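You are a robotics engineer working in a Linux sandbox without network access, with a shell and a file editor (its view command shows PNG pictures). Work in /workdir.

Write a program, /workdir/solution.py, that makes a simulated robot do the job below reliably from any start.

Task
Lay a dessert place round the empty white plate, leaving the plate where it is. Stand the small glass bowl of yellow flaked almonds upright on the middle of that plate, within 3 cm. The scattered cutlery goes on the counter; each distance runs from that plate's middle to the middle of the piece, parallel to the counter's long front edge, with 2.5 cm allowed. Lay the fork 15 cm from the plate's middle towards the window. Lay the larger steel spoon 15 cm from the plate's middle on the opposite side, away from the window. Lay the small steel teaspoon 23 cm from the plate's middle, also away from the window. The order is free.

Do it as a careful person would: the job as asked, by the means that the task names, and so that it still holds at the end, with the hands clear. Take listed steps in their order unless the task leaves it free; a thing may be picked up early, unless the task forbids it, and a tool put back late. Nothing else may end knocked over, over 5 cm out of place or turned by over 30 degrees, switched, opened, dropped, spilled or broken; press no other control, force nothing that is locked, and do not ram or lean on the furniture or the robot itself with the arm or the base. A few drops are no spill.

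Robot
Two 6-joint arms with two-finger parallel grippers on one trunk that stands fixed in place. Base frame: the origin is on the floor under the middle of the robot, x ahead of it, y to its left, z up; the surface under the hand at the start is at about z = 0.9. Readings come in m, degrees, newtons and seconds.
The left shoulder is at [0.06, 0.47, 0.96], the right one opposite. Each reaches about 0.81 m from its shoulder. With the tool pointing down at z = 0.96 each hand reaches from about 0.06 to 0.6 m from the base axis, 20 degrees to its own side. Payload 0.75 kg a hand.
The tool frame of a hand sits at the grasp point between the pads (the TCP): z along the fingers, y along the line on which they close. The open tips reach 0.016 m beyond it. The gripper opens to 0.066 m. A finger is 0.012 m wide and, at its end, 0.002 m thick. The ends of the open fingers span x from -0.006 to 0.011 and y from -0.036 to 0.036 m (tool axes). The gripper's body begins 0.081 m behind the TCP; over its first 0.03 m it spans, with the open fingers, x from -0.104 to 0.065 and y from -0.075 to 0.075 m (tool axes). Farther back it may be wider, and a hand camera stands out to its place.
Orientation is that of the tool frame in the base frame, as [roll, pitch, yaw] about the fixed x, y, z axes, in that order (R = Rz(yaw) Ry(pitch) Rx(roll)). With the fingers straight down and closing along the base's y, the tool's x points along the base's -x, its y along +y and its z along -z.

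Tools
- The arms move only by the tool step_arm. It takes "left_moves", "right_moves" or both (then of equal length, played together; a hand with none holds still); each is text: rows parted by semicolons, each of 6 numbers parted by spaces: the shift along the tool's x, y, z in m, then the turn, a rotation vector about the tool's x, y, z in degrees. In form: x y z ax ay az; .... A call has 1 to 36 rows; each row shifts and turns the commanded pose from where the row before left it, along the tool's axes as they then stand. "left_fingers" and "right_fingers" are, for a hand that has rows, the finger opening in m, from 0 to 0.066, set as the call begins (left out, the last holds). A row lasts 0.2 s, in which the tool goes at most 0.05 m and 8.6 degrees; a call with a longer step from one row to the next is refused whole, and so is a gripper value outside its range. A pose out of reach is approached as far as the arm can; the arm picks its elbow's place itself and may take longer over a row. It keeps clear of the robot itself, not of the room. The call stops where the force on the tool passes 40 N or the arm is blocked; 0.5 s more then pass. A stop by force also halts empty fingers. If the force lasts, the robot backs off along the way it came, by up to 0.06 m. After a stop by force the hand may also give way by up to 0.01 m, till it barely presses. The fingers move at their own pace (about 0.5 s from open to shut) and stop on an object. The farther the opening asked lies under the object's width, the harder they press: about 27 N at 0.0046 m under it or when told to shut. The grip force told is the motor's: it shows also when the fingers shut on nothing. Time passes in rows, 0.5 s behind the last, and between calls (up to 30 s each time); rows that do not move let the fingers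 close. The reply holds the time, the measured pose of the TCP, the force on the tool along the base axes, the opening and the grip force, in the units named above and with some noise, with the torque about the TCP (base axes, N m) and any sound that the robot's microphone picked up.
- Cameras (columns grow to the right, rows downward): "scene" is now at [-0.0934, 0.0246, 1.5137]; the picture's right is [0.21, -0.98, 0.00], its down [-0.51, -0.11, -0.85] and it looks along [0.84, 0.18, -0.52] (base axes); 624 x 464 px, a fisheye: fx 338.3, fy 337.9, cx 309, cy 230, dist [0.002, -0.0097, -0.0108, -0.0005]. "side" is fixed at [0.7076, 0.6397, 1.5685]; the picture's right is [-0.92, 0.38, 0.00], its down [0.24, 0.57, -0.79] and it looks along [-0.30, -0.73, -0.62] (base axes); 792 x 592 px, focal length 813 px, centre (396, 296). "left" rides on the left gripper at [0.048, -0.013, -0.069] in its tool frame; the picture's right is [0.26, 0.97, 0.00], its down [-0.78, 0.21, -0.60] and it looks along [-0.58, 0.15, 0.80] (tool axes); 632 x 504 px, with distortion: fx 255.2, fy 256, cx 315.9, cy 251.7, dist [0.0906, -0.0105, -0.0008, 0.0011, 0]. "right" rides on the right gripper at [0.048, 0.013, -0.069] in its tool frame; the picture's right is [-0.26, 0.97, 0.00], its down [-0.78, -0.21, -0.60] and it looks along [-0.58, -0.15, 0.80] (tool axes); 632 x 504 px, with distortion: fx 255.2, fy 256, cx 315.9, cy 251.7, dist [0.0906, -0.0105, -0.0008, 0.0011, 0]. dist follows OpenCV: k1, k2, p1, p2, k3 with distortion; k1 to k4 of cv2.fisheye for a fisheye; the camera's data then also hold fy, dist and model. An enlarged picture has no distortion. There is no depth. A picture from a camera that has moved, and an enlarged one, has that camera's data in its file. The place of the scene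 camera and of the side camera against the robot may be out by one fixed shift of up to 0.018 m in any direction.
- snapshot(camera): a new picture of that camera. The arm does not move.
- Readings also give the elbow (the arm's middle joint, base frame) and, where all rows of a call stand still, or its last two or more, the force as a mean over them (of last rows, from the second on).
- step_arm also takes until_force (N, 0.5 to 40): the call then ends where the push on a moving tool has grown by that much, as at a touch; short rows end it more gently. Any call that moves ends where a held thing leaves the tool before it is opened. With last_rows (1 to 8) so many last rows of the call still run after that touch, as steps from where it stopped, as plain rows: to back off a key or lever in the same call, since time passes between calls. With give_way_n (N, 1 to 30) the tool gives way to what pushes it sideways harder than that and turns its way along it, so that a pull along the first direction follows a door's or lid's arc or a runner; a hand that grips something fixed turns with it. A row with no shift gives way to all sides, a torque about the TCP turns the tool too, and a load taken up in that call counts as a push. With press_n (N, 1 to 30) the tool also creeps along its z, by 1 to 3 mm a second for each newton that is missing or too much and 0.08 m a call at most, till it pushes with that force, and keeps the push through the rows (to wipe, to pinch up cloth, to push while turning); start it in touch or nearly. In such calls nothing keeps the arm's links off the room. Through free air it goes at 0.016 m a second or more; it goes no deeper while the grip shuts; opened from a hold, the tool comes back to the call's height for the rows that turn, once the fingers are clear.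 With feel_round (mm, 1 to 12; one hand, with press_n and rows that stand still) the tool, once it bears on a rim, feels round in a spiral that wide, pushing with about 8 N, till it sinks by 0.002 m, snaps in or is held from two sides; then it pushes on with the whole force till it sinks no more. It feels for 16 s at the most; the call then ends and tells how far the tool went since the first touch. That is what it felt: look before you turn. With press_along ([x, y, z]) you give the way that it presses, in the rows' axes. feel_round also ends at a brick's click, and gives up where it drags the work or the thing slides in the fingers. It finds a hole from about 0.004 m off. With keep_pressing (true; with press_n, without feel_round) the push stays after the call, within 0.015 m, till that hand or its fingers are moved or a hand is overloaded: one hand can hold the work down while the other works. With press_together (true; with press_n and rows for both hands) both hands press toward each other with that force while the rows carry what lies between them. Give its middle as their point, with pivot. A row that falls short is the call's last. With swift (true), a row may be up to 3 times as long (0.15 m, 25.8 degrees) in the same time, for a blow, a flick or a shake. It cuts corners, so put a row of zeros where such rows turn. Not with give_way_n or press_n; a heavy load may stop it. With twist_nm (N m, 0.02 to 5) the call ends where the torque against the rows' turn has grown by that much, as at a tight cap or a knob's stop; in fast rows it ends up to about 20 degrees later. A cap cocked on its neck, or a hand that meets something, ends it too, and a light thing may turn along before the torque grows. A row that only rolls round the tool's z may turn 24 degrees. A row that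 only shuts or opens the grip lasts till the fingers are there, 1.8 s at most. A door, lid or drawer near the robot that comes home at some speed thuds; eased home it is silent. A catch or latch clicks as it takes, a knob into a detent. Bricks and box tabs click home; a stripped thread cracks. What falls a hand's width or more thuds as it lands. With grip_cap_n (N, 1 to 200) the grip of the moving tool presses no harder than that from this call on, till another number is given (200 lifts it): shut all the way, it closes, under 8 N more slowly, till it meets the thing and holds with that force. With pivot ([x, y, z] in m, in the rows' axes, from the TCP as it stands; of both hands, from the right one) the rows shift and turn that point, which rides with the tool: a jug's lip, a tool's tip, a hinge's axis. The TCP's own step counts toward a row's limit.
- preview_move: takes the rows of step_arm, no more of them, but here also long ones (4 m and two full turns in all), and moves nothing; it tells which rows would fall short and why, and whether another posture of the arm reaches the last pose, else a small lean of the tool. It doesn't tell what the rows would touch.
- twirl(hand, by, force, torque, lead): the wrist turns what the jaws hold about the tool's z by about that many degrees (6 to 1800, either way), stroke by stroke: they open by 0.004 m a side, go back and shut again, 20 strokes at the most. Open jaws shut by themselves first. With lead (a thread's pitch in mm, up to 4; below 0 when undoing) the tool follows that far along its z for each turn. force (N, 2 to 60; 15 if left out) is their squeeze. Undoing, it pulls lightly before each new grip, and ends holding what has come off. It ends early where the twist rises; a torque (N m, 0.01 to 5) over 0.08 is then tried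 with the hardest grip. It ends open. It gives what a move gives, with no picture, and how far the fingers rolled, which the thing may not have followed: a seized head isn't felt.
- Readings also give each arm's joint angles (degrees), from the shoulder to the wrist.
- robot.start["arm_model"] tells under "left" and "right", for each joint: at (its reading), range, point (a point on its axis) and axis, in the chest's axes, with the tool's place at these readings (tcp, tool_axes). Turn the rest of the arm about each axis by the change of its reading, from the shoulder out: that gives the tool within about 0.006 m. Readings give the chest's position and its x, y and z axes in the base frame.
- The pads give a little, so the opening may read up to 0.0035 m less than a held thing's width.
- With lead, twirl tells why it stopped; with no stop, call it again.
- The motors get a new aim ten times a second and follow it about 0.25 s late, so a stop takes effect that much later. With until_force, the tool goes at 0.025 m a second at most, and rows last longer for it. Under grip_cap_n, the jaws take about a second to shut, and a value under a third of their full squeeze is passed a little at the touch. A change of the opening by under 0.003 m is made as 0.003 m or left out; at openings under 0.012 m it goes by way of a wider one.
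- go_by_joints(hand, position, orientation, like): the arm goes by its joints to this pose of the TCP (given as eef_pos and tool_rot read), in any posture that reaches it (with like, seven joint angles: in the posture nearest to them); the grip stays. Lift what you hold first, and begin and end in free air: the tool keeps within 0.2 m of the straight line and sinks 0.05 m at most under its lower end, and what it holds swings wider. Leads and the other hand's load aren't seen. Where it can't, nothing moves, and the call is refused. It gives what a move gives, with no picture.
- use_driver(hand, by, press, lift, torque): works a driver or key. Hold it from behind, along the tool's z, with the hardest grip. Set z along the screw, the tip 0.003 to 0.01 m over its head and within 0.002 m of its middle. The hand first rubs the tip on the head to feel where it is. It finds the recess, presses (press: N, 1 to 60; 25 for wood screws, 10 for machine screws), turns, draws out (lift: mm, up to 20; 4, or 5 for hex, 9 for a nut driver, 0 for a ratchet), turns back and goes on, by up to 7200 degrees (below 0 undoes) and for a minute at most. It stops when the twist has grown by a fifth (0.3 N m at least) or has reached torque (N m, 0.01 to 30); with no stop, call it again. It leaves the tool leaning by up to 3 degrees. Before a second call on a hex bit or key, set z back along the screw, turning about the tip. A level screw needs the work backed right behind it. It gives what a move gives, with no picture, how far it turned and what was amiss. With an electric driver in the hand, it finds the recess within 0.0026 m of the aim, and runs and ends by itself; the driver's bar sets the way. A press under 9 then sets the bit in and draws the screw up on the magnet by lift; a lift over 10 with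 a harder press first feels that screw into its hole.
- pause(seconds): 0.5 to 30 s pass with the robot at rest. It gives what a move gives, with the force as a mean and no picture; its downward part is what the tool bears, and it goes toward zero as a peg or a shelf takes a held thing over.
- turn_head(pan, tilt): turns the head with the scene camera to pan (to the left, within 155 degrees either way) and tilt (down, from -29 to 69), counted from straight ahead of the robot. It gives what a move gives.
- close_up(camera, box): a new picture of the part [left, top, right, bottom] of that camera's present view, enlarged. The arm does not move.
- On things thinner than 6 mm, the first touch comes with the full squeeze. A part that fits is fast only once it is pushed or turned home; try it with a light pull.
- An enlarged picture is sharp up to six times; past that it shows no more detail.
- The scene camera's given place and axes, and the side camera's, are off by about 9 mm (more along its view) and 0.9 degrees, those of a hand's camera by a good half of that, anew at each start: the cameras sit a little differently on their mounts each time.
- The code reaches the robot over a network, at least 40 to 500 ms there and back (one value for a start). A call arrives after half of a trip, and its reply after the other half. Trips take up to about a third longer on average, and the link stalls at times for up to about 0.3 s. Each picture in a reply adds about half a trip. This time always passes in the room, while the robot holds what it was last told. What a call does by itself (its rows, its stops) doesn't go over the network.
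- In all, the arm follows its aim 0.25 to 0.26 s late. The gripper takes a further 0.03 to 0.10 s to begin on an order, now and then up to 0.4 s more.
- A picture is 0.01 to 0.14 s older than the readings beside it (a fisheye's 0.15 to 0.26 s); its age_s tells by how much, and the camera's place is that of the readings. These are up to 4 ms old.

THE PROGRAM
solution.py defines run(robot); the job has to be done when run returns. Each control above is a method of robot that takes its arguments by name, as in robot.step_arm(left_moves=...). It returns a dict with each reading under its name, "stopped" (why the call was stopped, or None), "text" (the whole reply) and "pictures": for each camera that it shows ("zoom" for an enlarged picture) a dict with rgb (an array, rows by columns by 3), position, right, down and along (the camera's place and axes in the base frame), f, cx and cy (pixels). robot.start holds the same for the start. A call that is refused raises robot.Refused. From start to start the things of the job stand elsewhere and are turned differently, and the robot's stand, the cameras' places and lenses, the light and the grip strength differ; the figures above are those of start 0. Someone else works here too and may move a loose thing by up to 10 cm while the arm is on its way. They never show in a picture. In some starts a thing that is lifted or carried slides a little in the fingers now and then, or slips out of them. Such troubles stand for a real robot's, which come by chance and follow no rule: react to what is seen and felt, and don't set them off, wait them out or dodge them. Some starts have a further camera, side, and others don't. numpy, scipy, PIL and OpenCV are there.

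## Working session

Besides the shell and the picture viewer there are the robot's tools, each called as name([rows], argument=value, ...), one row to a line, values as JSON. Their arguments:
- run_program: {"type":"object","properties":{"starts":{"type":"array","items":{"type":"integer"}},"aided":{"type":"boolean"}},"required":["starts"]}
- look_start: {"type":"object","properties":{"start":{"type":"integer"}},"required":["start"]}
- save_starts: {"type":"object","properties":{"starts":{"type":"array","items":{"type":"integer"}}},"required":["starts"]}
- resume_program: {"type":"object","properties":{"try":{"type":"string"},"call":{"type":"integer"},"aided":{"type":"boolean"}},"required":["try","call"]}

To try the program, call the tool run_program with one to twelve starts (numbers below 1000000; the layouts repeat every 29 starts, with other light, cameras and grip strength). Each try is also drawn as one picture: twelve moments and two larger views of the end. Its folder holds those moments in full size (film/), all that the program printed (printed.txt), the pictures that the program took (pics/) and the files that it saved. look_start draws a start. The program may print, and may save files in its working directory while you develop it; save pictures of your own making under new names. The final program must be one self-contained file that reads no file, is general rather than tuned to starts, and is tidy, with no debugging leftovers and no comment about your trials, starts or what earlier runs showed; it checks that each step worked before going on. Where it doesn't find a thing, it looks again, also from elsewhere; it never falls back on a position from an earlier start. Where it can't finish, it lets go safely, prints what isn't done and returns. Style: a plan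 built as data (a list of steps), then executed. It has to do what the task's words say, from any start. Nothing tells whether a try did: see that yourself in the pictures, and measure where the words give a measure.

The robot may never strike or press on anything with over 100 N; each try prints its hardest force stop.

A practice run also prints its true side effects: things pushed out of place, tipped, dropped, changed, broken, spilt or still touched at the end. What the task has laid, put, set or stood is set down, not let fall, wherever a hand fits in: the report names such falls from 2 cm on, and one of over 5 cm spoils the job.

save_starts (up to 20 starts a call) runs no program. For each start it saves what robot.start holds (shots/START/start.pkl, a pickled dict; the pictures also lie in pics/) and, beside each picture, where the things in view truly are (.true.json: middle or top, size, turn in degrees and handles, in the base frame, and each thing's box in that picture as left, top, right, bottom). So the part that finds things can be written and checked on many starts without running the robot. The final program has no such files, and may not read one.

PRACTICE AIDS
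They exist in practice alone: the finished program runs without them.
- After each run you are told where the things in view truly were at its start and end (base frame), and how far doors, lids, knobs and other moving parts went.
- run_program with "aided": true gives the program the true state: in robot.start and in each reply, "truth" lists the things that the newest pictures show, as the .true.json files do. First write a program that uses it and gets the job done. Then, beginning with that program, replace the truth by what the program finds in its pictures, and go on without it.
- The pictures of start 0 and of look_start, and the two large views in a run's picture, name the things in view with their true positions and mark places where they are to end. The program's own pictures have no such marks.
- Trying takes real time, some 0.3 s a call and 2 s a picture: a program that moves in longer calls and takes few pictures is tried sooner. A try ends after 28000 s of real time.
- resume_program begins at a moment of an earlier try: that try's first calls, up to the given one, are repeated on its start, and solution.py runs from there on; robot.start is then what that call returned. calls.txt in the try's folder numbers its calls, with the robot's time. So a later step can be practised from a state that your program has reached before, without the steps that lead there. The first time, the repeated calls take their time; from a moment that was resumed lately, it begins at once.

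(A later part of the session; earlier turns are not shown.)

```bash
cd /workdir; sed -n 780,1104p dev/main.py; cat dev/debug.py; cat dev/mk.sh dev/short.sh dev/ed.py
```

```text
def posts(name, pose):
    """A thing as upright cylinders: rows of (x, y, radius, top)."""
    if name in PIECES:
        piece = PIECES[name]
        along = np.linspace(-0.47, 0.47, 14) * piece.length
        middles = placed(pose, np.outer(along, [1, 0, 0]))
        radii = np.interp(along, piece.along, piece.half_width) + 0.002
        return np.column_stack([middles[:, :2], radii, middles[:, 2] + piece.height_at(along) + 0.002])
    radius, height = (PLATE_RADIUS, PLATE_RIM) if name == "plate" else (BOWL_RADIUS, BOWL_RIM)
    return np.array([[*pose[:2, 3], radius, pose[2, 3] + height + 0.001]])


def posts_without(places, *names):
    return np.vstack([posts(name, pose) for name, pose in places.items() if name not in names])


def gaps(points, obstacles):
    """The level distance of each point (rows) from each cylinder (columns)."""
    return np.linalg.norm(points[:, None, :2] - obstacles[:, :2], axis=-1) - obstacles[:, 2]


def hand_fits(tool, opening, obstacles):
    fingers, body = (placed(tool, points) for points in hand_points(opening))
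    return body[:, 2].min() > COUNTER_Z + 0.012 and all(
        np.maximum(gaps(points, obstacles), points[:, 2:] - obstacles[:, 3]).min() > margin
        for points, margin in ((fingers, 0.003), (body, 0.012)))


def room_for(name, pose, places, margin):
    """Whether a thing would lie clear of the others at this pose. The bowl may stand on the plate."""
    own = posts(name, pose)
    others = posts_without(places, name, *(["plate"] if pose[2, 3] > COUNTER_Z else []))
    return (gaps(own, others) - own[:, 2:3]).min() > margin


def plan_transfer(name, source, goal, places, arms):
    """The easiest way for one arm to take a thing from source to goal, or None."""
    obstacles, best = posts_without(places, name), None
    for arm, (cost, holds, *end_costs) in itertools.product(arms, HOLDS[name]):
        ends = [arm.strain(place @ holds) + extra for place, extra in zip((source, goal), end_costs)]
        if cost + ends[0].min() + ends[1].min() >= (best.cost if best else np.inf):
            continue
        chosen = [next((k for k in np.argsort(costs) if np.isfinite(costs[k])
                        and hand_fits(place @ holds[k], GRASP_OPENING[name], obstacles)), None)
                  for place, costs in zip((source, goal), ends)]
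        if None not in chosen:
            total = cost + ends[0][chosen[0]] + ends[1][chosen[1]]
            if best is None or total < best.cost:
                best = Transfer(name, arm, source, holds[chosen[0]], goal, holds[chosen[1]], total)
    return best


def waiting_places(name, places, goals):
    """Free places within reach of both arms where a thing can be set down on its way."""
    for spot, yaw in itertools.product(RELAY_SPOTS, np.radians([0] if name == "bowl" else [0, 60, -60])):
        pose = lying(spot, yaw)
        if room_for(name, pose, places, 0.03) and room_for(name, pose, {**goals, "plate": places["plate"]}, 0.02):
            yield pose


def plan_thing(name, places, goals, arms):
    """The transfers that bring a thing to its goal: one, or two by way of a free place."""
    source, goal = places[name], goals[name]
    if not room_for(name, goal, places, 0.008):
        return None
    direct = plan_transfer(name, source, goal, places, arms)
    if direct:
        return [direct]
    routes = []
    for spot in waiting_places(name, places, goals):
        first = plan_transfer(name, source, spot, places, arms)
        second = first and plan_transfer(name, spot, goal, places, arms)
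        if second:
            routes.append([first, second])
    return min(routes, key=lambda route: sum(t.cost + 3 * apart(t.source, t.goal) for t in route), default=None)


def goals_for(places, front):
    """Where each thing belongs; the cutlery lies square to the front edge, handles to the front."""
    plate = lying(places["plate"][:2, 3], yaw_of(front))
    return {name: plate @ frame((0, distance, PLATE_WELL if name == "bowl" else 0)) for name, distance in SETTING.items()}


def misplaced(places, front, share):
    """The things that are not seen within this share of their allowance."""
    goals = goals_for(places, front)
    return [name for name in SETTING if name not in places or apart(places[name], goals[name]) > share * ALLOWED[name]]


def build_plan(places, front, arms):
    """The transfers that finish the job, as far as it can be done, in an order that finds each goal free."""
    places, goals, plan = dict(places), goals_for(places, front), []
    waiting = [name for name in misplaced(places, front, 0.55) if name in places]
    waiting += [other for other in PIECES if other in places and other not in waiting
                and not all(room_for(name, goals[name], {other: places[other]}, 0.008) for name in waiting
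                            if name in PIECES)]
    while waiting:
        route = next(filter(None, (plan_thing(name, places, goals, arms) for name in waiting)), None)
        if route:
            waiting.remove(route[0].thing)
        elif plan:
            break
        else:
            asides = (plan_transfer(name, places[name], spot, places, arms) for name in waiting
                      if not room_for(name, places[name], {**goals, "plate": places["plate"]}, 0.008)
                      for spot in waiting_places(name, places, goals))
            route = sorted(filter(None, asides), key=lambda transfer: transfer.cost)[:1]
            if not route:
                break
        plan += route
        places[route[-1].thing] = route[-1].goal
    return plan


# ---------------------------------------------------------------- doing it

SURVEY_BOX = ((0.15, -0.7), (0.87, 0.57))
HEAD_POSES = [{"pan": -5, "tilt": 44}, {"pan": 5, "tilt": 48}, {"pan": -15, "tilt": 40}]
# Squares of the head's view that cover the counter, as (right, down) slopes of their middles.
TILES = [(u, 0.19) for u in spread(0.72, 0.36)] + [(u, -0.16) for u in (-0.54, -0.18, 0.18, 0.54)]
TILE_HALF = 0.19
# Places from which the hands search the counter for what the head does not find.
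LOOKOUTS = {"left": [(0.24, 0.3), (0.44, 0.3), (0.44, 0.06), (0.24, 0.06)],
            "right": [(0.24, -0.44), (0.48, -0.44), (0.48, -0.19), (0.24, -0.19)]}
LOOKOUT_Z = COUNTER_Z + 0.17
CARRY_HEIGHT, CARRY_CLEARANCE = 0.026, 0.015


def lifts_along(way, name, hold, obstacles):
    """How much each waypoint has to be raised for the hand and the thing in it to pass over the obstacles."""
    own = posts(name, np.eye(4))
    points = np.vstack([placed(np.linalg.inv(hold), own[:, :3] * [1, 1, 0]), *hand_points(0.01)])
    widths = np.pad(own[:, 2:3], ((0, len(points) - len(own)), (0, 0)))
    lifts = []
    for pose in way:
        at = placed(pose, points)
        near = gaps(at, obstacles) < widths + 0.02
        lifts.append(np.max(near * (obstacles[:, 3] + CARRY_CLEARANCE - at[:, 2:]), initial=0))
    return ndimage.uniform_filter1d(ndimage.maximum_filter1d(lifts, 7), 3)


class Waiter:
    """Keeps what is known of the counter and carries the plan out."""

    def __init__(self, robot):
        self.robot = robot
        self.arms = [Arm(robot, side) for side in PARKED]
        self.survey = self.head_error = self.front = None
        self.places = {}

    def tile(self, middle):
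        """An enlarged, undistorted square of the head camera's view."""
        fisheye = self.robot.start["pictures"]["scene"]
        outline = middle + TILE_HALF * np.array([(u, v) for u in (-1, 0, 1) for v in (-1, 0, 1)])
        lens = np.array([[fisheye["f"], 0, fisheye["cx"]], [0, fisheye["fy"], fisheye["cy"]], [0, 0, 1]])
        grid = cv2.fisheye.distortPoints(outline[None], lens, np.array(fisheye["dist"], float)).reshape(3, 3, 2)
        box = grid[0, :, 0].max(), grid[:, 0, 1].max(), grid[2, :, 0].min(), grid[:, 2, 1].min()
        return View.of(self.robot.close_up(camera="scene", box=[round(side) for side in box])["pictures"]["zoom"])

    def photograph(self):
        for arm in self.arms:
            arm.park()
        return stitch([self.tile(middle) for middle in TILES])

    def find_counter(self):
        """Take the first survey, set the head camera's pose right and find the counter's front edge."""
        for head in HEAD_POSES:
            self.robot.turn_head(**head)
            survey = self.photograph()
            self.head_error = head_error(survey, [arm.snapshot() for arm in self.arms])
            self.survey = survey.moved(self.head_error)
            self.front = Edges(self.survey, SURVEY_BOX).front_edge()
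            if self.front is not None:
                return self.find_places()
        raise Setback("the counter's front edge is not to be seen")

    def survey_again(self):
        self.survey = self.photograph().moved(self.head_error)
        self.find_places()

    def find_places(self):
        """Find the things in the survey; the hands look from close by for any that it does not show."""
        self.places = find_things(self.survey, SURVEY_BOX, self.front, {})
        for arm in self.arms:
            for spot in LOOKOUTS[arm.side]:
                if len(self.places) < len(THINGS):
                    arm.go(lying(spot, z=LOOKOUT_Z) @ FINGERS_DOWN)
                    box = box_round(np.add(spot, (0.08, 0)), 0.28)
                    self.places = find_things(arm.look(self.survey), box, self.front, self.places)
            arm.park()

    def plate_shift(self):
        """How far the plate has moved since the survey, if the head sees enough of its rim."""
        middle = self.places["plate"][:3, 3]
        view = self.tile((self.survey.pixels(middle) - self.survey.centre) / self.survey.focal).moved(self.head_error)
        rings = Edges(view, box_round(middle, 0.24), COUNTER_Z + PLATE_RIM).rings(PLATE_RADIUS, 0.3)
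        return (rings[0][1] - middle) * [1, 1, 0] if rings else np.zeros(3)

    def close_in(self, step):
        """Bring the open fingers over the thing, watching it with the hand's camera. Gives its pose."""
        arm, name, source = step.arm, step.thing, step.source
        tool = source @ step.grasp
        way_in = unit(UP - tool[:3, 2])
        hover = shifted(tool, 0.09 * way_in)
        arm.go(shifted(hover, max(SAFE_Z - hover[2, 3], 0.03) * UP), fingers=OPEN)
        arm.look(self.survey, self.places.get("bowl"))
        for distance in (0.09, 0.06, 0.035) if name == "bowl" else (0.09, 0.06):
            arm.go(shifted(source @ step.grasp, distance * way_in), 0.015, GRASP_OPENING[name] if distance < 0.05 else None)
            source = find_near(arm.look(self.survey, self.places.get("bowl")), name, source)
            if source is None:
                raise Setback(f"the {name} is not where it was")
        return source

    def take(self, step):
        """Grip the thing. Gives the tool's pose at the grip, and its error from the planned hold."""
        arm, name = step.arm, step.thing
        tool = self.close_in(step) @ step.grasp
        if name == "bowl":
            arm.go(shifted(tool, -0.014 * tool[:3, 2]), 0.008)
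            arm.settle(tool, 0.004)
        else:
            arm.go(shifted(tool, 0.035 * UP), 0.01, GRASP_OPENING[name])
            arm.look(self.survey, self.places.get("bowl"))
            arm.settle(shifted(tool, 0.014 * UP), 0.006)
            touch = arm.sink_to_touch(tool[2, 3] - 0.018)
            if touch is None or touch > tool[2, 3] + 0.018:
                raise Setback(f"the {arm.side} hand does not feel the counter beside the {name}")
        arm.grip(0.0)
        if not arm.holds_something():
            raise Setback(f"the fingers missed the {name}")
        # The pinch draws the thing sideways to the fingers, so only the rest of the error remains.
        error = tool[:3, :3].T @ (arm.pose()[:3, 3] - tool[:3, 3]) * [1, 0, 1]
        return arm.pose(), frame(error)

    def carry(self, step, hold, tool):
        """Carry the thing low to above `tool`, round tall things, in short calls that keep the height."""
        arm, obstacles = step.arm, posts_without(self.places, step.thing)
        start, end = arm.pose(), shifted(tool, CARRY_HEIGHT * UP)
        ways = [arm.way(start, end, 0.012)]
        for detour in (0.12, 0.2):
            corner = shifted(end, -detour * self.front[:3, 0])
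            ways.append(arm.way(start, corner, 0.012) + arm.way(corner, end, 0.012))
        way, lifts = min(((way, lifts_along(way, step.thing, hold, obstacles)) for way in ways),
                         key=lambda route: route[1].max() + 0.0005 * len(route[0]))
        way = [shifted(pose, lift * UP) for pose, lift in zip(way, lifts)]
        arm.rise(lifts[0])
        for first in range(0, len(way), 2):
            arm.follow(way[first:first + 2])
            if not arm.holds_something():
                raise Setback(f"the {step.thing} slipped from the fingers")

    def put(self, step, hold, tool):
        """Lower the thing until it rests."""
        arm = step.arm
        arm.look(self.survey, arm.pose() @ np.linalg.inv(hold) if step.thing == "bowl" else self.places.get("bowl"))
        arm.settle(shifted(tool, 0.02 * UP), 0.005)
        arm.go(shifted(tool, 0.011 * UP), 0.008)
        arm.sink_to_touch(tool[2, 3] - 0.005)

    def let_go(self, step):
        step.arm.grip(GRASP_OPENING[step.thing])
        step.arm.rise(0.045, unit(UP - step.arm.pose()[:3, 2]))

    def put_back(self, step, hold, taken_at):
        """Return a thing that is still in the fingers to where it was taken, or at least lower it."""
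        if step.arm.holds_something():
            with suppress(Setback):
                self.carry(step, hold, taken_at)
        if step.arm.holds_something():
            step.arm.sink_to_touch(taken_at[2, 3] - 0.015)

    def transfer(self, step):
        arm = step.arm
        try:
            taken_at, error = self.take(step)
            hold = step.release @ error
            try:
                arm.rise(CARRY_HEIGHT)
                self.carry(step, hold, step.goal @ hold)
                goal = shifted(step.goal, self.plate_shift()) if step.goal[2, 3] > COUNTER_Z else step.goal
                if apart(goal, step.goal) > 0.02:
                    raise Setback("the plate has moved")
                self.put(step, hold, goal @ hold)
            except Setback:
                self.put_back(step, hold, taken_at)
                raise
        finally:
            self.let_go(step)

    def execute(self, plan):
        """Carry the steps out, each checked by a new survey."""
        for step in plan:
            print(f"{step.thing}: {step.arm.side} hand, to x {step.goal[0, 3]:.3f}, y {step.goal[1, 3]:.3f}")
            expected = {**self.places, step.thing: step.goal}
            self.transfer(step)
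            self.survey_again()
            if any(name not in self.places or apart(self.places[name], pose) > 0.012 for name, pose in expected.items()):
                return

    def lay_place(self):
        """Plan and work, and plan anew whenever the counter is not as the plan expects."""
        look = self.find_counter
        for _ in range(MOST_PLANS):
            try:
                if look:
                    look()
                look = None
                plan = build_plan(self.places, self.front, self.arms) if "plate" in self.places else []
                if not plan:
                    return
                self.execute(plan)
            except Setback as setback:
                print(f"setback: {setback}")
                look = self.find_counter if self.front is None else self.survey_again
        if look:
            with suppress(Setback):
                look()


def run(robot):
    waiter = Waiter(robot)
    waiter.lay_place()
    undone = misplaced(waiter.places, waiter.front, 1.0) if "plate" in waiter.places else list(SETTING)
    print(f"not done, as not seen in place: {', '.join(undone)}" if undone else "done: the place is laid")


# ---- debug hooks (dev only)
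import pickle as _pickle, time as _time, traceback as _tb, sys as _sys
_LOG = open("log.txt", "w")
_KEEP = []
def _log(*a):
    print(*a, file=_LOG, flush=True)
np.set_printoptions(precision=1, suppress=True, linewidth=220)
def _who():
    f = _sys._getframe(2); out = []
    while f and len(out) < 4:
        n = f.f_code.co_name
        if not n.startswith("_") and not n.startswith("<"): out.append(n)
        f = f.f_back
    return "<".join(out)
def _rpy(p):
    return np.degrees(to_rotvec(p[:3, :3] @ FINGERS_DOWN[:3, :3]))
_command = Arm.command
def _cmd(self, aims, *a, **k):
    try:
        return _command(self, aims, *a, **k)
    finally:
        r = self.reading; s = self.side
        _KEEP.append(("cmd", s, _who(), list(aims), self.aim, self.read_pose(), r[s + "_joint angles"], self.opening(), r["time"], r[s + "_ft_force"], r[s + "_torque"], r["text"]))
        _log("t%.0f %s n%d %s aim %s lag %s rotlag %s true %s rot %s w%.1f g%.0f F%s %s" % (r["time"], s[0], len(aims), _who(), self.aim[:3, 3] * 1000,
             (self.read_pose()[:3, 3] - self.aim[:3, 3]) * 1000, np.degrees(to_rotvec(self.read_pose()[:3, :3] @ self.aim[:3, :3].T)), self.pose()[:3, 3] * 1000, _rpy(self.pose()), 1000 * self.opening(), r[s + "_grip_force"], np.array(r[s + "_ft_force"]), r["stopped"] or ""))
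        if "sound" in r["text"] or "hear" in r["text"]: _log("   TEXT", r["text"][-200:].replace("\n", " | "))
Arm.command = _cmd
_N = [0]
_snapshot = Arm.snapshot
def _snap(self):
    v = _snapshot(self); _N[0] += 1; self._last = v
    return v
Arm.snapshot = _snap
_look = Arm.look
def _lk(self, *a, **k):
    t = _time.process_time(); v = _look(self, *a, **k)
    _log("   LOOK #%d %s %s shift %s turn %s true %s  %.1fs" % (_N[0], _who(), "n%d" % _FIX[0] if _FIX[0] else "FAILED", self.shift_error * 1000, np.degrees(to_rotvec(self.turn_error)), self.pose()[:3, 3] * 1000, _time.process_time() - t))
    _KEEP.append(("look", _N[0], self.side, _who(), vars(v if v is not None else self._last), v is not None, self.pose(), self.opening()))
    return v
Arm.look = _lk
_find_near = find_near
def find_near(view, name, pose, *a, **k):
    r = _find_near(view, name, pose, *a, **k)
    _log("   NEAR", name, None if r is None else ((r[:3, 3] - pose[:3, 3]) * 1000, round(math.degrees(wrapped(yaw_of(r) - yaw_of(pose))), 1)))
    _KEEP.append(("near", _N[0], name, pose, r))
    return r
_look_round = Waiter.find_places
def _lr(self, *a, **k):
    r = _look_round(self, *a, **k)
    _log("SURVEY", {n: (p[:3, 3] * 1000).round().tolist() + [round(math.degrees(yaw_of(p)))] for n, p in self.places.items()})
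    v = dict(vars(self.survey)); v["rgb"] = cv2.imencode(".jpg", v["rgb"], [1, 97])[1]
    _KEEP.append(("survey", v, dict(self.places), self.front))
    return r
Waiter.find_places = _lr
_ps = Waiter.plate_shift
def _ps2(self):
    r = _ps(self); _log("   PLATESHIFT", r * 1000); return r
Waiter.plate_shift = _ps2
_locate = locate
_FIX = [None]
def locate(*a, **k):
    r = _locate(*a, **k); _FIX[0] = None if r is None else len(r[1]); return r
_print = print
def print(*a, **k):
    _print(*a, **k)
    if "file" not in k: _print("PRINT", *a, file=_LOG, flush=True)
_run = run
def run(robot):
    _KEEP.append(("start", {k: v for k, v in robot.start.items() if k != "pictures"}))
    try:
        _run(robot)
    except Exception:
        _log(_tb.format_exc()); raise
    finally:
        _pickle.dump(_KEEP, open("keep.pkl", "wb"))
#!/bin/bash
cd /workdir
if [ "$1" = d ]; then cat dev/main.py dev/debug.py > solution.py; else cp dev/main.py solution.py; fi
python3 -m py_compile solution.py && rm -rf __pycache__
#!/bin/bash
sed -e 's/<transfer<lay_place<run//; s/<transfer<lay_place//; s/<transfer//; s/follow<//; s/rotlag \[[^]]*\] //; s/aim \[[^]]*\] //; s/F\[[^]]*\]//; s/  */ /g; s/\[ /[/g' | cut -c1-200
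s=open('/workdir/dev/main.py').read()
def rep(a,b,cnt=1):
    global s
    assert s.count(a)==cnt,(s.count(a),a)
    s=s.replace(a,b)
def between(a,b,new):
    global s
    i=s.index(a); j=s.index(b,i) if b else len(s); s=s[:i]+new+s[j:]
def save(): open('/workdir/dev/main.py','w').write(s)
```

run_program(starts=[4,26,3,0,7,9])

```text
start 4: the program ran to its end; ended at 357 s after 311 calls; force stops 0; side effects: none; picture: runs/009_start4/film.png
truly, at the start (base frame, m): smoked glass bowl middle [0.689, -0.258, 0.926], turned -90.0 degrees; side plate middle [0.59, 0.146, 0.91], turned -90.0 degrees; fork middle [0.331, 0.143, 0.911], turned -75.0 degrees; kitchen counter top [0.685, -0.45, 0.9], turned -90.0 degrees; spoon middle [0.456, -0.199, 0.909], turned 70.0 degrees; teaspoon middle [0.325, -0.325, 0.907], turned -30.0 degrees; whisk middle [0.575, -0.78, 0.927], turned 86.0 degrees
truly, at the end (base frame, m): smoked glass bowl middle [0.585, 0.153, 0.933], turned -99.0 degrees; side plate middle [0.59, 0.146, 0.91], turned -90.0 degrees; fork middle [0.588, 0.285, 0.911], turned 0.0 degrees; kitchen counter top [0.685, -0.45, 0.9], turned -90.0 degrees; spoon middle [0.594, 0.0, 0.909], turned 0.0 degrees; teaspoon middle [0.593, -0.081, 0.907], turned -1.0 degrees; top counter drawer middle [0.482, -0.45, 0.771], slid to 0.0 (shut 0.0, open 0.475)
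truly, parts that move: top counter drawer slides from 0 (shut) to 475 (open) mm: 0 at the start, 0 to 0 on the way, 0 at the end; baking cupboard door turns from 0 (shut) to 108 (open) degrees: 0 at the start, 0 to 0 on the way, 0 at the end; second counter drawer slides from 0 (shut) to 475 (open) mm: 0 at the start, 0 to 0 on the way, 0 at the end
bowl: right hand, to x 0.410, y -0.035
bowl: left hand, to x 0.588, y 0.147
fork: left hand, to x 0.588, y 0.297
spoon: right hand, to x 0.587, y -0.003
teaspoon: right hand, to x 0.587, y -0.083
done: the place is laid

start 26: the program ran to its end; ended at 287 s after 232 calls; force stops 0; side effects: none; picture: runs/009_start26/film.png
truly, at the start (base frame, m): smoked glass bowl middle [0.689, -0.308, 0.926], turned -90.0 degrees; side plate middle [0.552, -0.075, 0.91], turned -90.0 degrees; fork middle [0.344, 0.027, 0.911], turned -75.0 degrees; kitchen counter top [0.685, -0.5, 0.9], turned -90.0 degrees; spoon middle [0.362, -0.276, 0.909], turned 70.0 degrees; teaspoon middle [0.503, -0.39, 0.907], turned -30.0 degrees; top counter drawer middle [0.482, -0.5, 0.771], slid to 0.0 (shut 0.0, open 0.475); saffron box lid middle [0.697, -0.399, 0.93], turned -92.0 degrees; saffron box middle [0.696, -0.398, 0.925], turned -92.0 degrees; fluted glass bowl middle [0.659, -0.543, 0.928], turned -90.0 degrees; grape middle [0.729, -0.362, 0.927], turned -90.0 degrees; grape middle [0.735, -0.384, 0.933], turned -90.0 degrees; grape middle [0.725, -0.415, 0.914], turned -90.0 degrees; grape middle [0.731, -0.381, 0.914], turned -90.0 degrees; apple middle [0.73, -0.452, 0.944], turned -90.0 degrees
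truly, at the end (base frame, m): smoked glass bowl middle [0.554, -0.073, 0.933], turned -81.0 degrees; side plate middle [0.552, -0.075, 0.91], turned -90.0 degrees; fork middle [0.555, 0.076, 0.911], turned 1.0 degrees; kitchen counter top [0.685, -0.5, 0.9], turned -90.0 degrees; spoon middle [0.556, -0.225, 0.909], turned 0.0 degrees; teaspoon middle [0.553, -0.307, 0.907], turned -1.0 degrees; top counter drawer middle [0.482, -0.5, 0.771], slid to 0.0 (shut 0.0, open 0.475); banana middle [0.65, 0.52, 0.919], turned 0.0 degrees; window handle middle [0.524, 0.679, 1.447], turned to 0.0 degrees (shut 0.0, open 90.0); fluted glass bowl middle [0.659, -0.543, 0.928], turned -90.0 degrees
truly, parts that move: top counter drawer slides from 0 (shut) to 475 (open) mm: 0 at the start, 0 to 0 on the way, 0 at the end; window handle turns from 0 (shut) to 90 (open) degrees: 0 at the start, 0 to 0 on the way, 0 at the end; baking cupboard door turns from 0 (shut) to 108 (open) degrees: 0 at the start, 0 to 0 on the way, 0 at the end; second counter drawer slides from 0 (shut) to 475 (open) mm: 0 at the start, 0 to 0 on the way, 0 at the end
bowl: right hand, to x 0.554, y -0.076
fork: left hand, to x 0.554, y 0.074
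spoon: right hand, to x 0.554, y -0.226
teaspoon: right hand, to x 0.554, y -0.306
done: the place is laid

start 3: the program ran to its end; ended at 438 s after 368 calls; force stops 0; side effects: none; picture: runs/009_start3/film.png
truly, at the start (base frame, m): smoked glass bowl middle [0.689, -0.108, 0.926], turned -90.0 degrees; side plate middle [0.548, 0.263, 0.91], turned -90.0 degrees; fork middle [0.354, 0.292, 0.911], turned -75.0 degrees; kitchen counter top [0.685, -0.3, 0.9], turned -90.0 degrees; spoon middle [0.317, 0.036, 0.909], turned 70.0 degrees; teaspoon middle [0.497, -0.237, 0.907], turned -30.0 degrees; whisk middle [0.575, -0.63, 0.927], turned 86.0 degrees; wooden spoon middle [0.517, -0.87, 0.908], turned 92.0 degrees; hob heat dial middle [0.669, -0.88, 0.937], turned to 210.0 degrees (shut 210.0, open 0.0); fluted glass bowl middle [0.7, -0.475, 0.928], turned -83.0 degrees
truly, at the end (base frame, m): smoked glass bowl middle [0.54, 0.261, 0.933], turned -15.0 degrees; side plate middle [0.549, 0.266, 0.91], turned -90.0 degrees; fork middle [0.554, 0.412, 0.911], turned 1.0 degrees; kitchen counter top [0.685, -0.3, 0.9], turned -90.0 degrees; spoon middle [0.546, 0.124, 0.909], turned 28.0 degrees; teaspoon middle [0.552, 0.043, 0.907], turned 0.0 degrees; whisk middle [0.575, -0.63, 0.927], turned 86.0 degrees
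truly, parts that move: hob heat dial turns from 210 (shut) to 0 (open) degrees: 210 at the start, 210 to 210 on the way, 210 at the end; top counter drawer slides from 0 (shut) to 475 (open) mm: 0 at the start, 0 to 0 on the way, 0 at the end; second counter drawer slides from 0 (shut) to 475 (open) mm: 0 at the start, 0 to 0 on the way, 0 at the end; baking cupboard door turns from 0 (shut) to 108 (open) degrees: 0 at the start, 0 to 0 on the way, 0 at the end
bowl: right hand, to x 0.410, y -0.035
bowl: left hand, to x 0.547, y 0.262
fork: left hand, to x 0.548, y 0.412
spoon: left hand, to x 0.547, y 0.112
setback: the spoon slipped from the fingers
spoon: left hand, to x 0.547, y 0.112
setback: the fingers missed the spoon
spoon: left hand, to x 0.548, y 0.114
teaspoon: right hand, to x 0.548, y 0.034
done: the place is laid

start 0: the program ran to its end; ended at 403 s after 373 calls; force stops 0; side effects: none; picture: runs/009_start0/film.png
truly, at the start (base frame, m): smoked glass bowl middle [0.689, -0.208, 0.926], turned -90.0 degrees; side plate middle [0.539, 0.091, 0.91], turned -90.0 degrees; fork middle [0.298, 0.214, 0.911], turned -75.0 degrees; kitchen counter top [0.685, -0.4, 0.9], turned -90.0 degrees; spoon middle [0.299, -0.004, 0.909], turned 70.0 degrees; teaspoon middle [0.31, -0.285, 0.907], turned -30.0 degrees; top counter drawer middle [0.482, -0.4, 0.771], slid to 0.0 (shut 0.0, open 0.475); saffron box lid middle [0.697, -0.299, 0.93], turned -92.0 degrees; saffron box middle [0.696, -0.298, 0.925], turned -92.0 degrees
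truly, at the end (base frame, m): smoked glass bowl middle [0.54, 0.085, 0.933], turned -132.0 degrees; side plate middle [0.539, 0.091, 0.91], turned -90.0 degrees; fork middle [0.541, 0.237, 0.911], turned 0.0 degrees; kitchen counter top [0.685, -0.4, 0.9], turned -90.0 degrees; spoon middle [0.543, -0.057, 0.909], turned 3.0 degrees; teaspoon middle [0.541, -0.139, 0.907], turned 0.0 degrees; top counter drawer middle [0.482, -0.4, 0.771], slid to 0.0 (shut 0.0, open 0.475); fluted glass bowl middle [0.659, -0.443, 0.928], turned -90.0 degrees
truly, parts that move: top counter drawer slides from 0 (shut) to 475 (open) mm: 0 at the start, 0 to 0 on the way, 0 at the end; baking cupboard door turns from 0 (shut) to 108 (open) degrees: 0 at the start, 0 to 0 on the way, 0 at the end; second counter drawer slides from 0 (shut) to 475 (open) mm: 0 at the start, 0 to 0 on the way, 0 at the end
bowl: right hand, to x 0.375, y -0.105
bowl: left hand, to x 0.539, y 0.092
fork: left hand, to x 0.539, y 0.242
setback: the fork slipped from the fingers
fork: left hand, to x 0.539, y 0.242
spoon: right hand, to x 0.539, y -0.058
spoon: right hand, to x 0.539, y -0.058
teaspoon: right hand, to x 0.539, y -0.138
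done: the place is laid

start 7: the program ran to its end; ended at 356 s after 290 calls; force stops 0; side effects: none; picture: runs/009_start7/film.png
truly, at the start (base frame, m): smoked glass bowl middle [0.689, -0.309, 0.926], turned -90.0 degrees; side plate middle [0.542, 0.036, 0.91], turned -90.0 degrees; fork middle [0.275, -0.057, 0.911], turned -75.0 degrees; kitchen counter top [0.685, -0.5, 0.9], turned -90.0 degrees; spoon middle [0.414, -0.182, 0.909], turned 70.0 degrees; teaspoon middle [0.441, -0.359, 0.907], turned -30.0 degrees
truly, at the end (base frame, m): smoked glass bowl middle [0.544, 0.037, 0.933], turned -29.0 degrees; side plate middle [0.542, 0.036, 0.91], turned -90.0 degrees; fork middle [0.543, 0.184, 0.911], turned -1.0 degrees; kitchen counter top [0.685, -0.5, 0.9], turned -90.0 degrees; spoon middle [0.545, -0.108, 0.909], turned -31.0 degrees; teaspoon middle [0.541, -0.185, 0.907], turned -4.0 degrees; window handle middle [0.524, 0.678, 1.447], turned to 0.0 degrees (shut 0.0, open 90.0); banana middle [0.65, 0.52, 0.919], turned 0.0 degrees
truly, parts that move: window handle turns from 0 (shut) to 90 (open) degrees: 0 at the start, 0 to 0 on the way, 0 at the end; top counter drawer slides from 0 (shut) to 475 (open) mm: 0 at the start, 0 to 0 on the way, 0 at the end; baking cupboard door turns from 0 (shut) to 108 (open) degrees: 0 at the start, 0 to 0 on the way, 0 at the end
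bowl: right hand, to x 0.544, y 0.044
fork: left hand, to x 0.544, y 0.194
spoon: right hand, to x 0.544, y -0.106
teaspoon: right hand, to x 0.544, y -0.186
setback: the fingers missed the teaspoon
teaspoon: right hand, to x 0.544, y -0.187
done: the place is laid

start 9: the program ran to its end; ended at 322 s after 241 calls; force stops 0; side effects: none; picture: runs/009_start9/film.png
truly, at the start (base frame, m): smoked glass bowl middle [0.689, -0.308, 0.926], turned -90.0 degrees; side plate middle [0.563, 0.063, 0.91], turned -90.0 degrees; fork middle [0.343, 0.036, 0.911], turned -75.0 degrees; kitchen counter top [0.685, -0.5, 0.9], turned -90.0 degrees; spoon middle [0.306, -0.18, 0.909], turned 70.0 degrees; teaspoon middle [0.494, -0.477, 0.907], turned -30.0 degrees
truly, at the end (base frame, m): smoked glass bowl middle [0.562, 0.079, 0.933], turned -91.0 degrees; side plate middle [0.563, 0.063, 0.91], turned -90.0 degrees; fork middle [0.565, 0.212, 0.911], turned 0.0 degrees; kitchen counter top [0.685, -0.5, 0.9], turned -90.0 degrees; spoon middle [0.565, -0.087, 0.909], turned -28.0 degrees; teaspoon middle [0.563, -0.164, 0.907], turned -2.0 degrees; banana middle [0.65, 0.52, 0.919], turned 0.0 degrees; top counter drawer middle [0.482, -0.5, 0.771], slid to 0.0 (shut 0.0, open 0.475); window handle middle [0.524, 0.679, 1.447], turned to 0.0 degrees (shut 0.0, open 90.0)
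truly, parts that move: window handle turns from 0 (shut) to 90 (open) degrees: 0 at the start, 0 to 0 on the way, 0 at the end; top counter drawer slides from 0 (shut) to 475 (open) mm: 0 at the start, 0 to 0 on the way, 0 at the end; baking cupboard door turns from 0 (shut) to 108 (open) degrees: 0 at the start, 0 to 0 on the way, 0 at the end
bowl: right hand, to x 0.562, y 0.060
fork: left hand, to x 0.562, y 0.210
spoon: right hand, to x 0.562, y -0.090
teaspoon: right hand, to x 0.562, y -0.170
done: the place is laid
```

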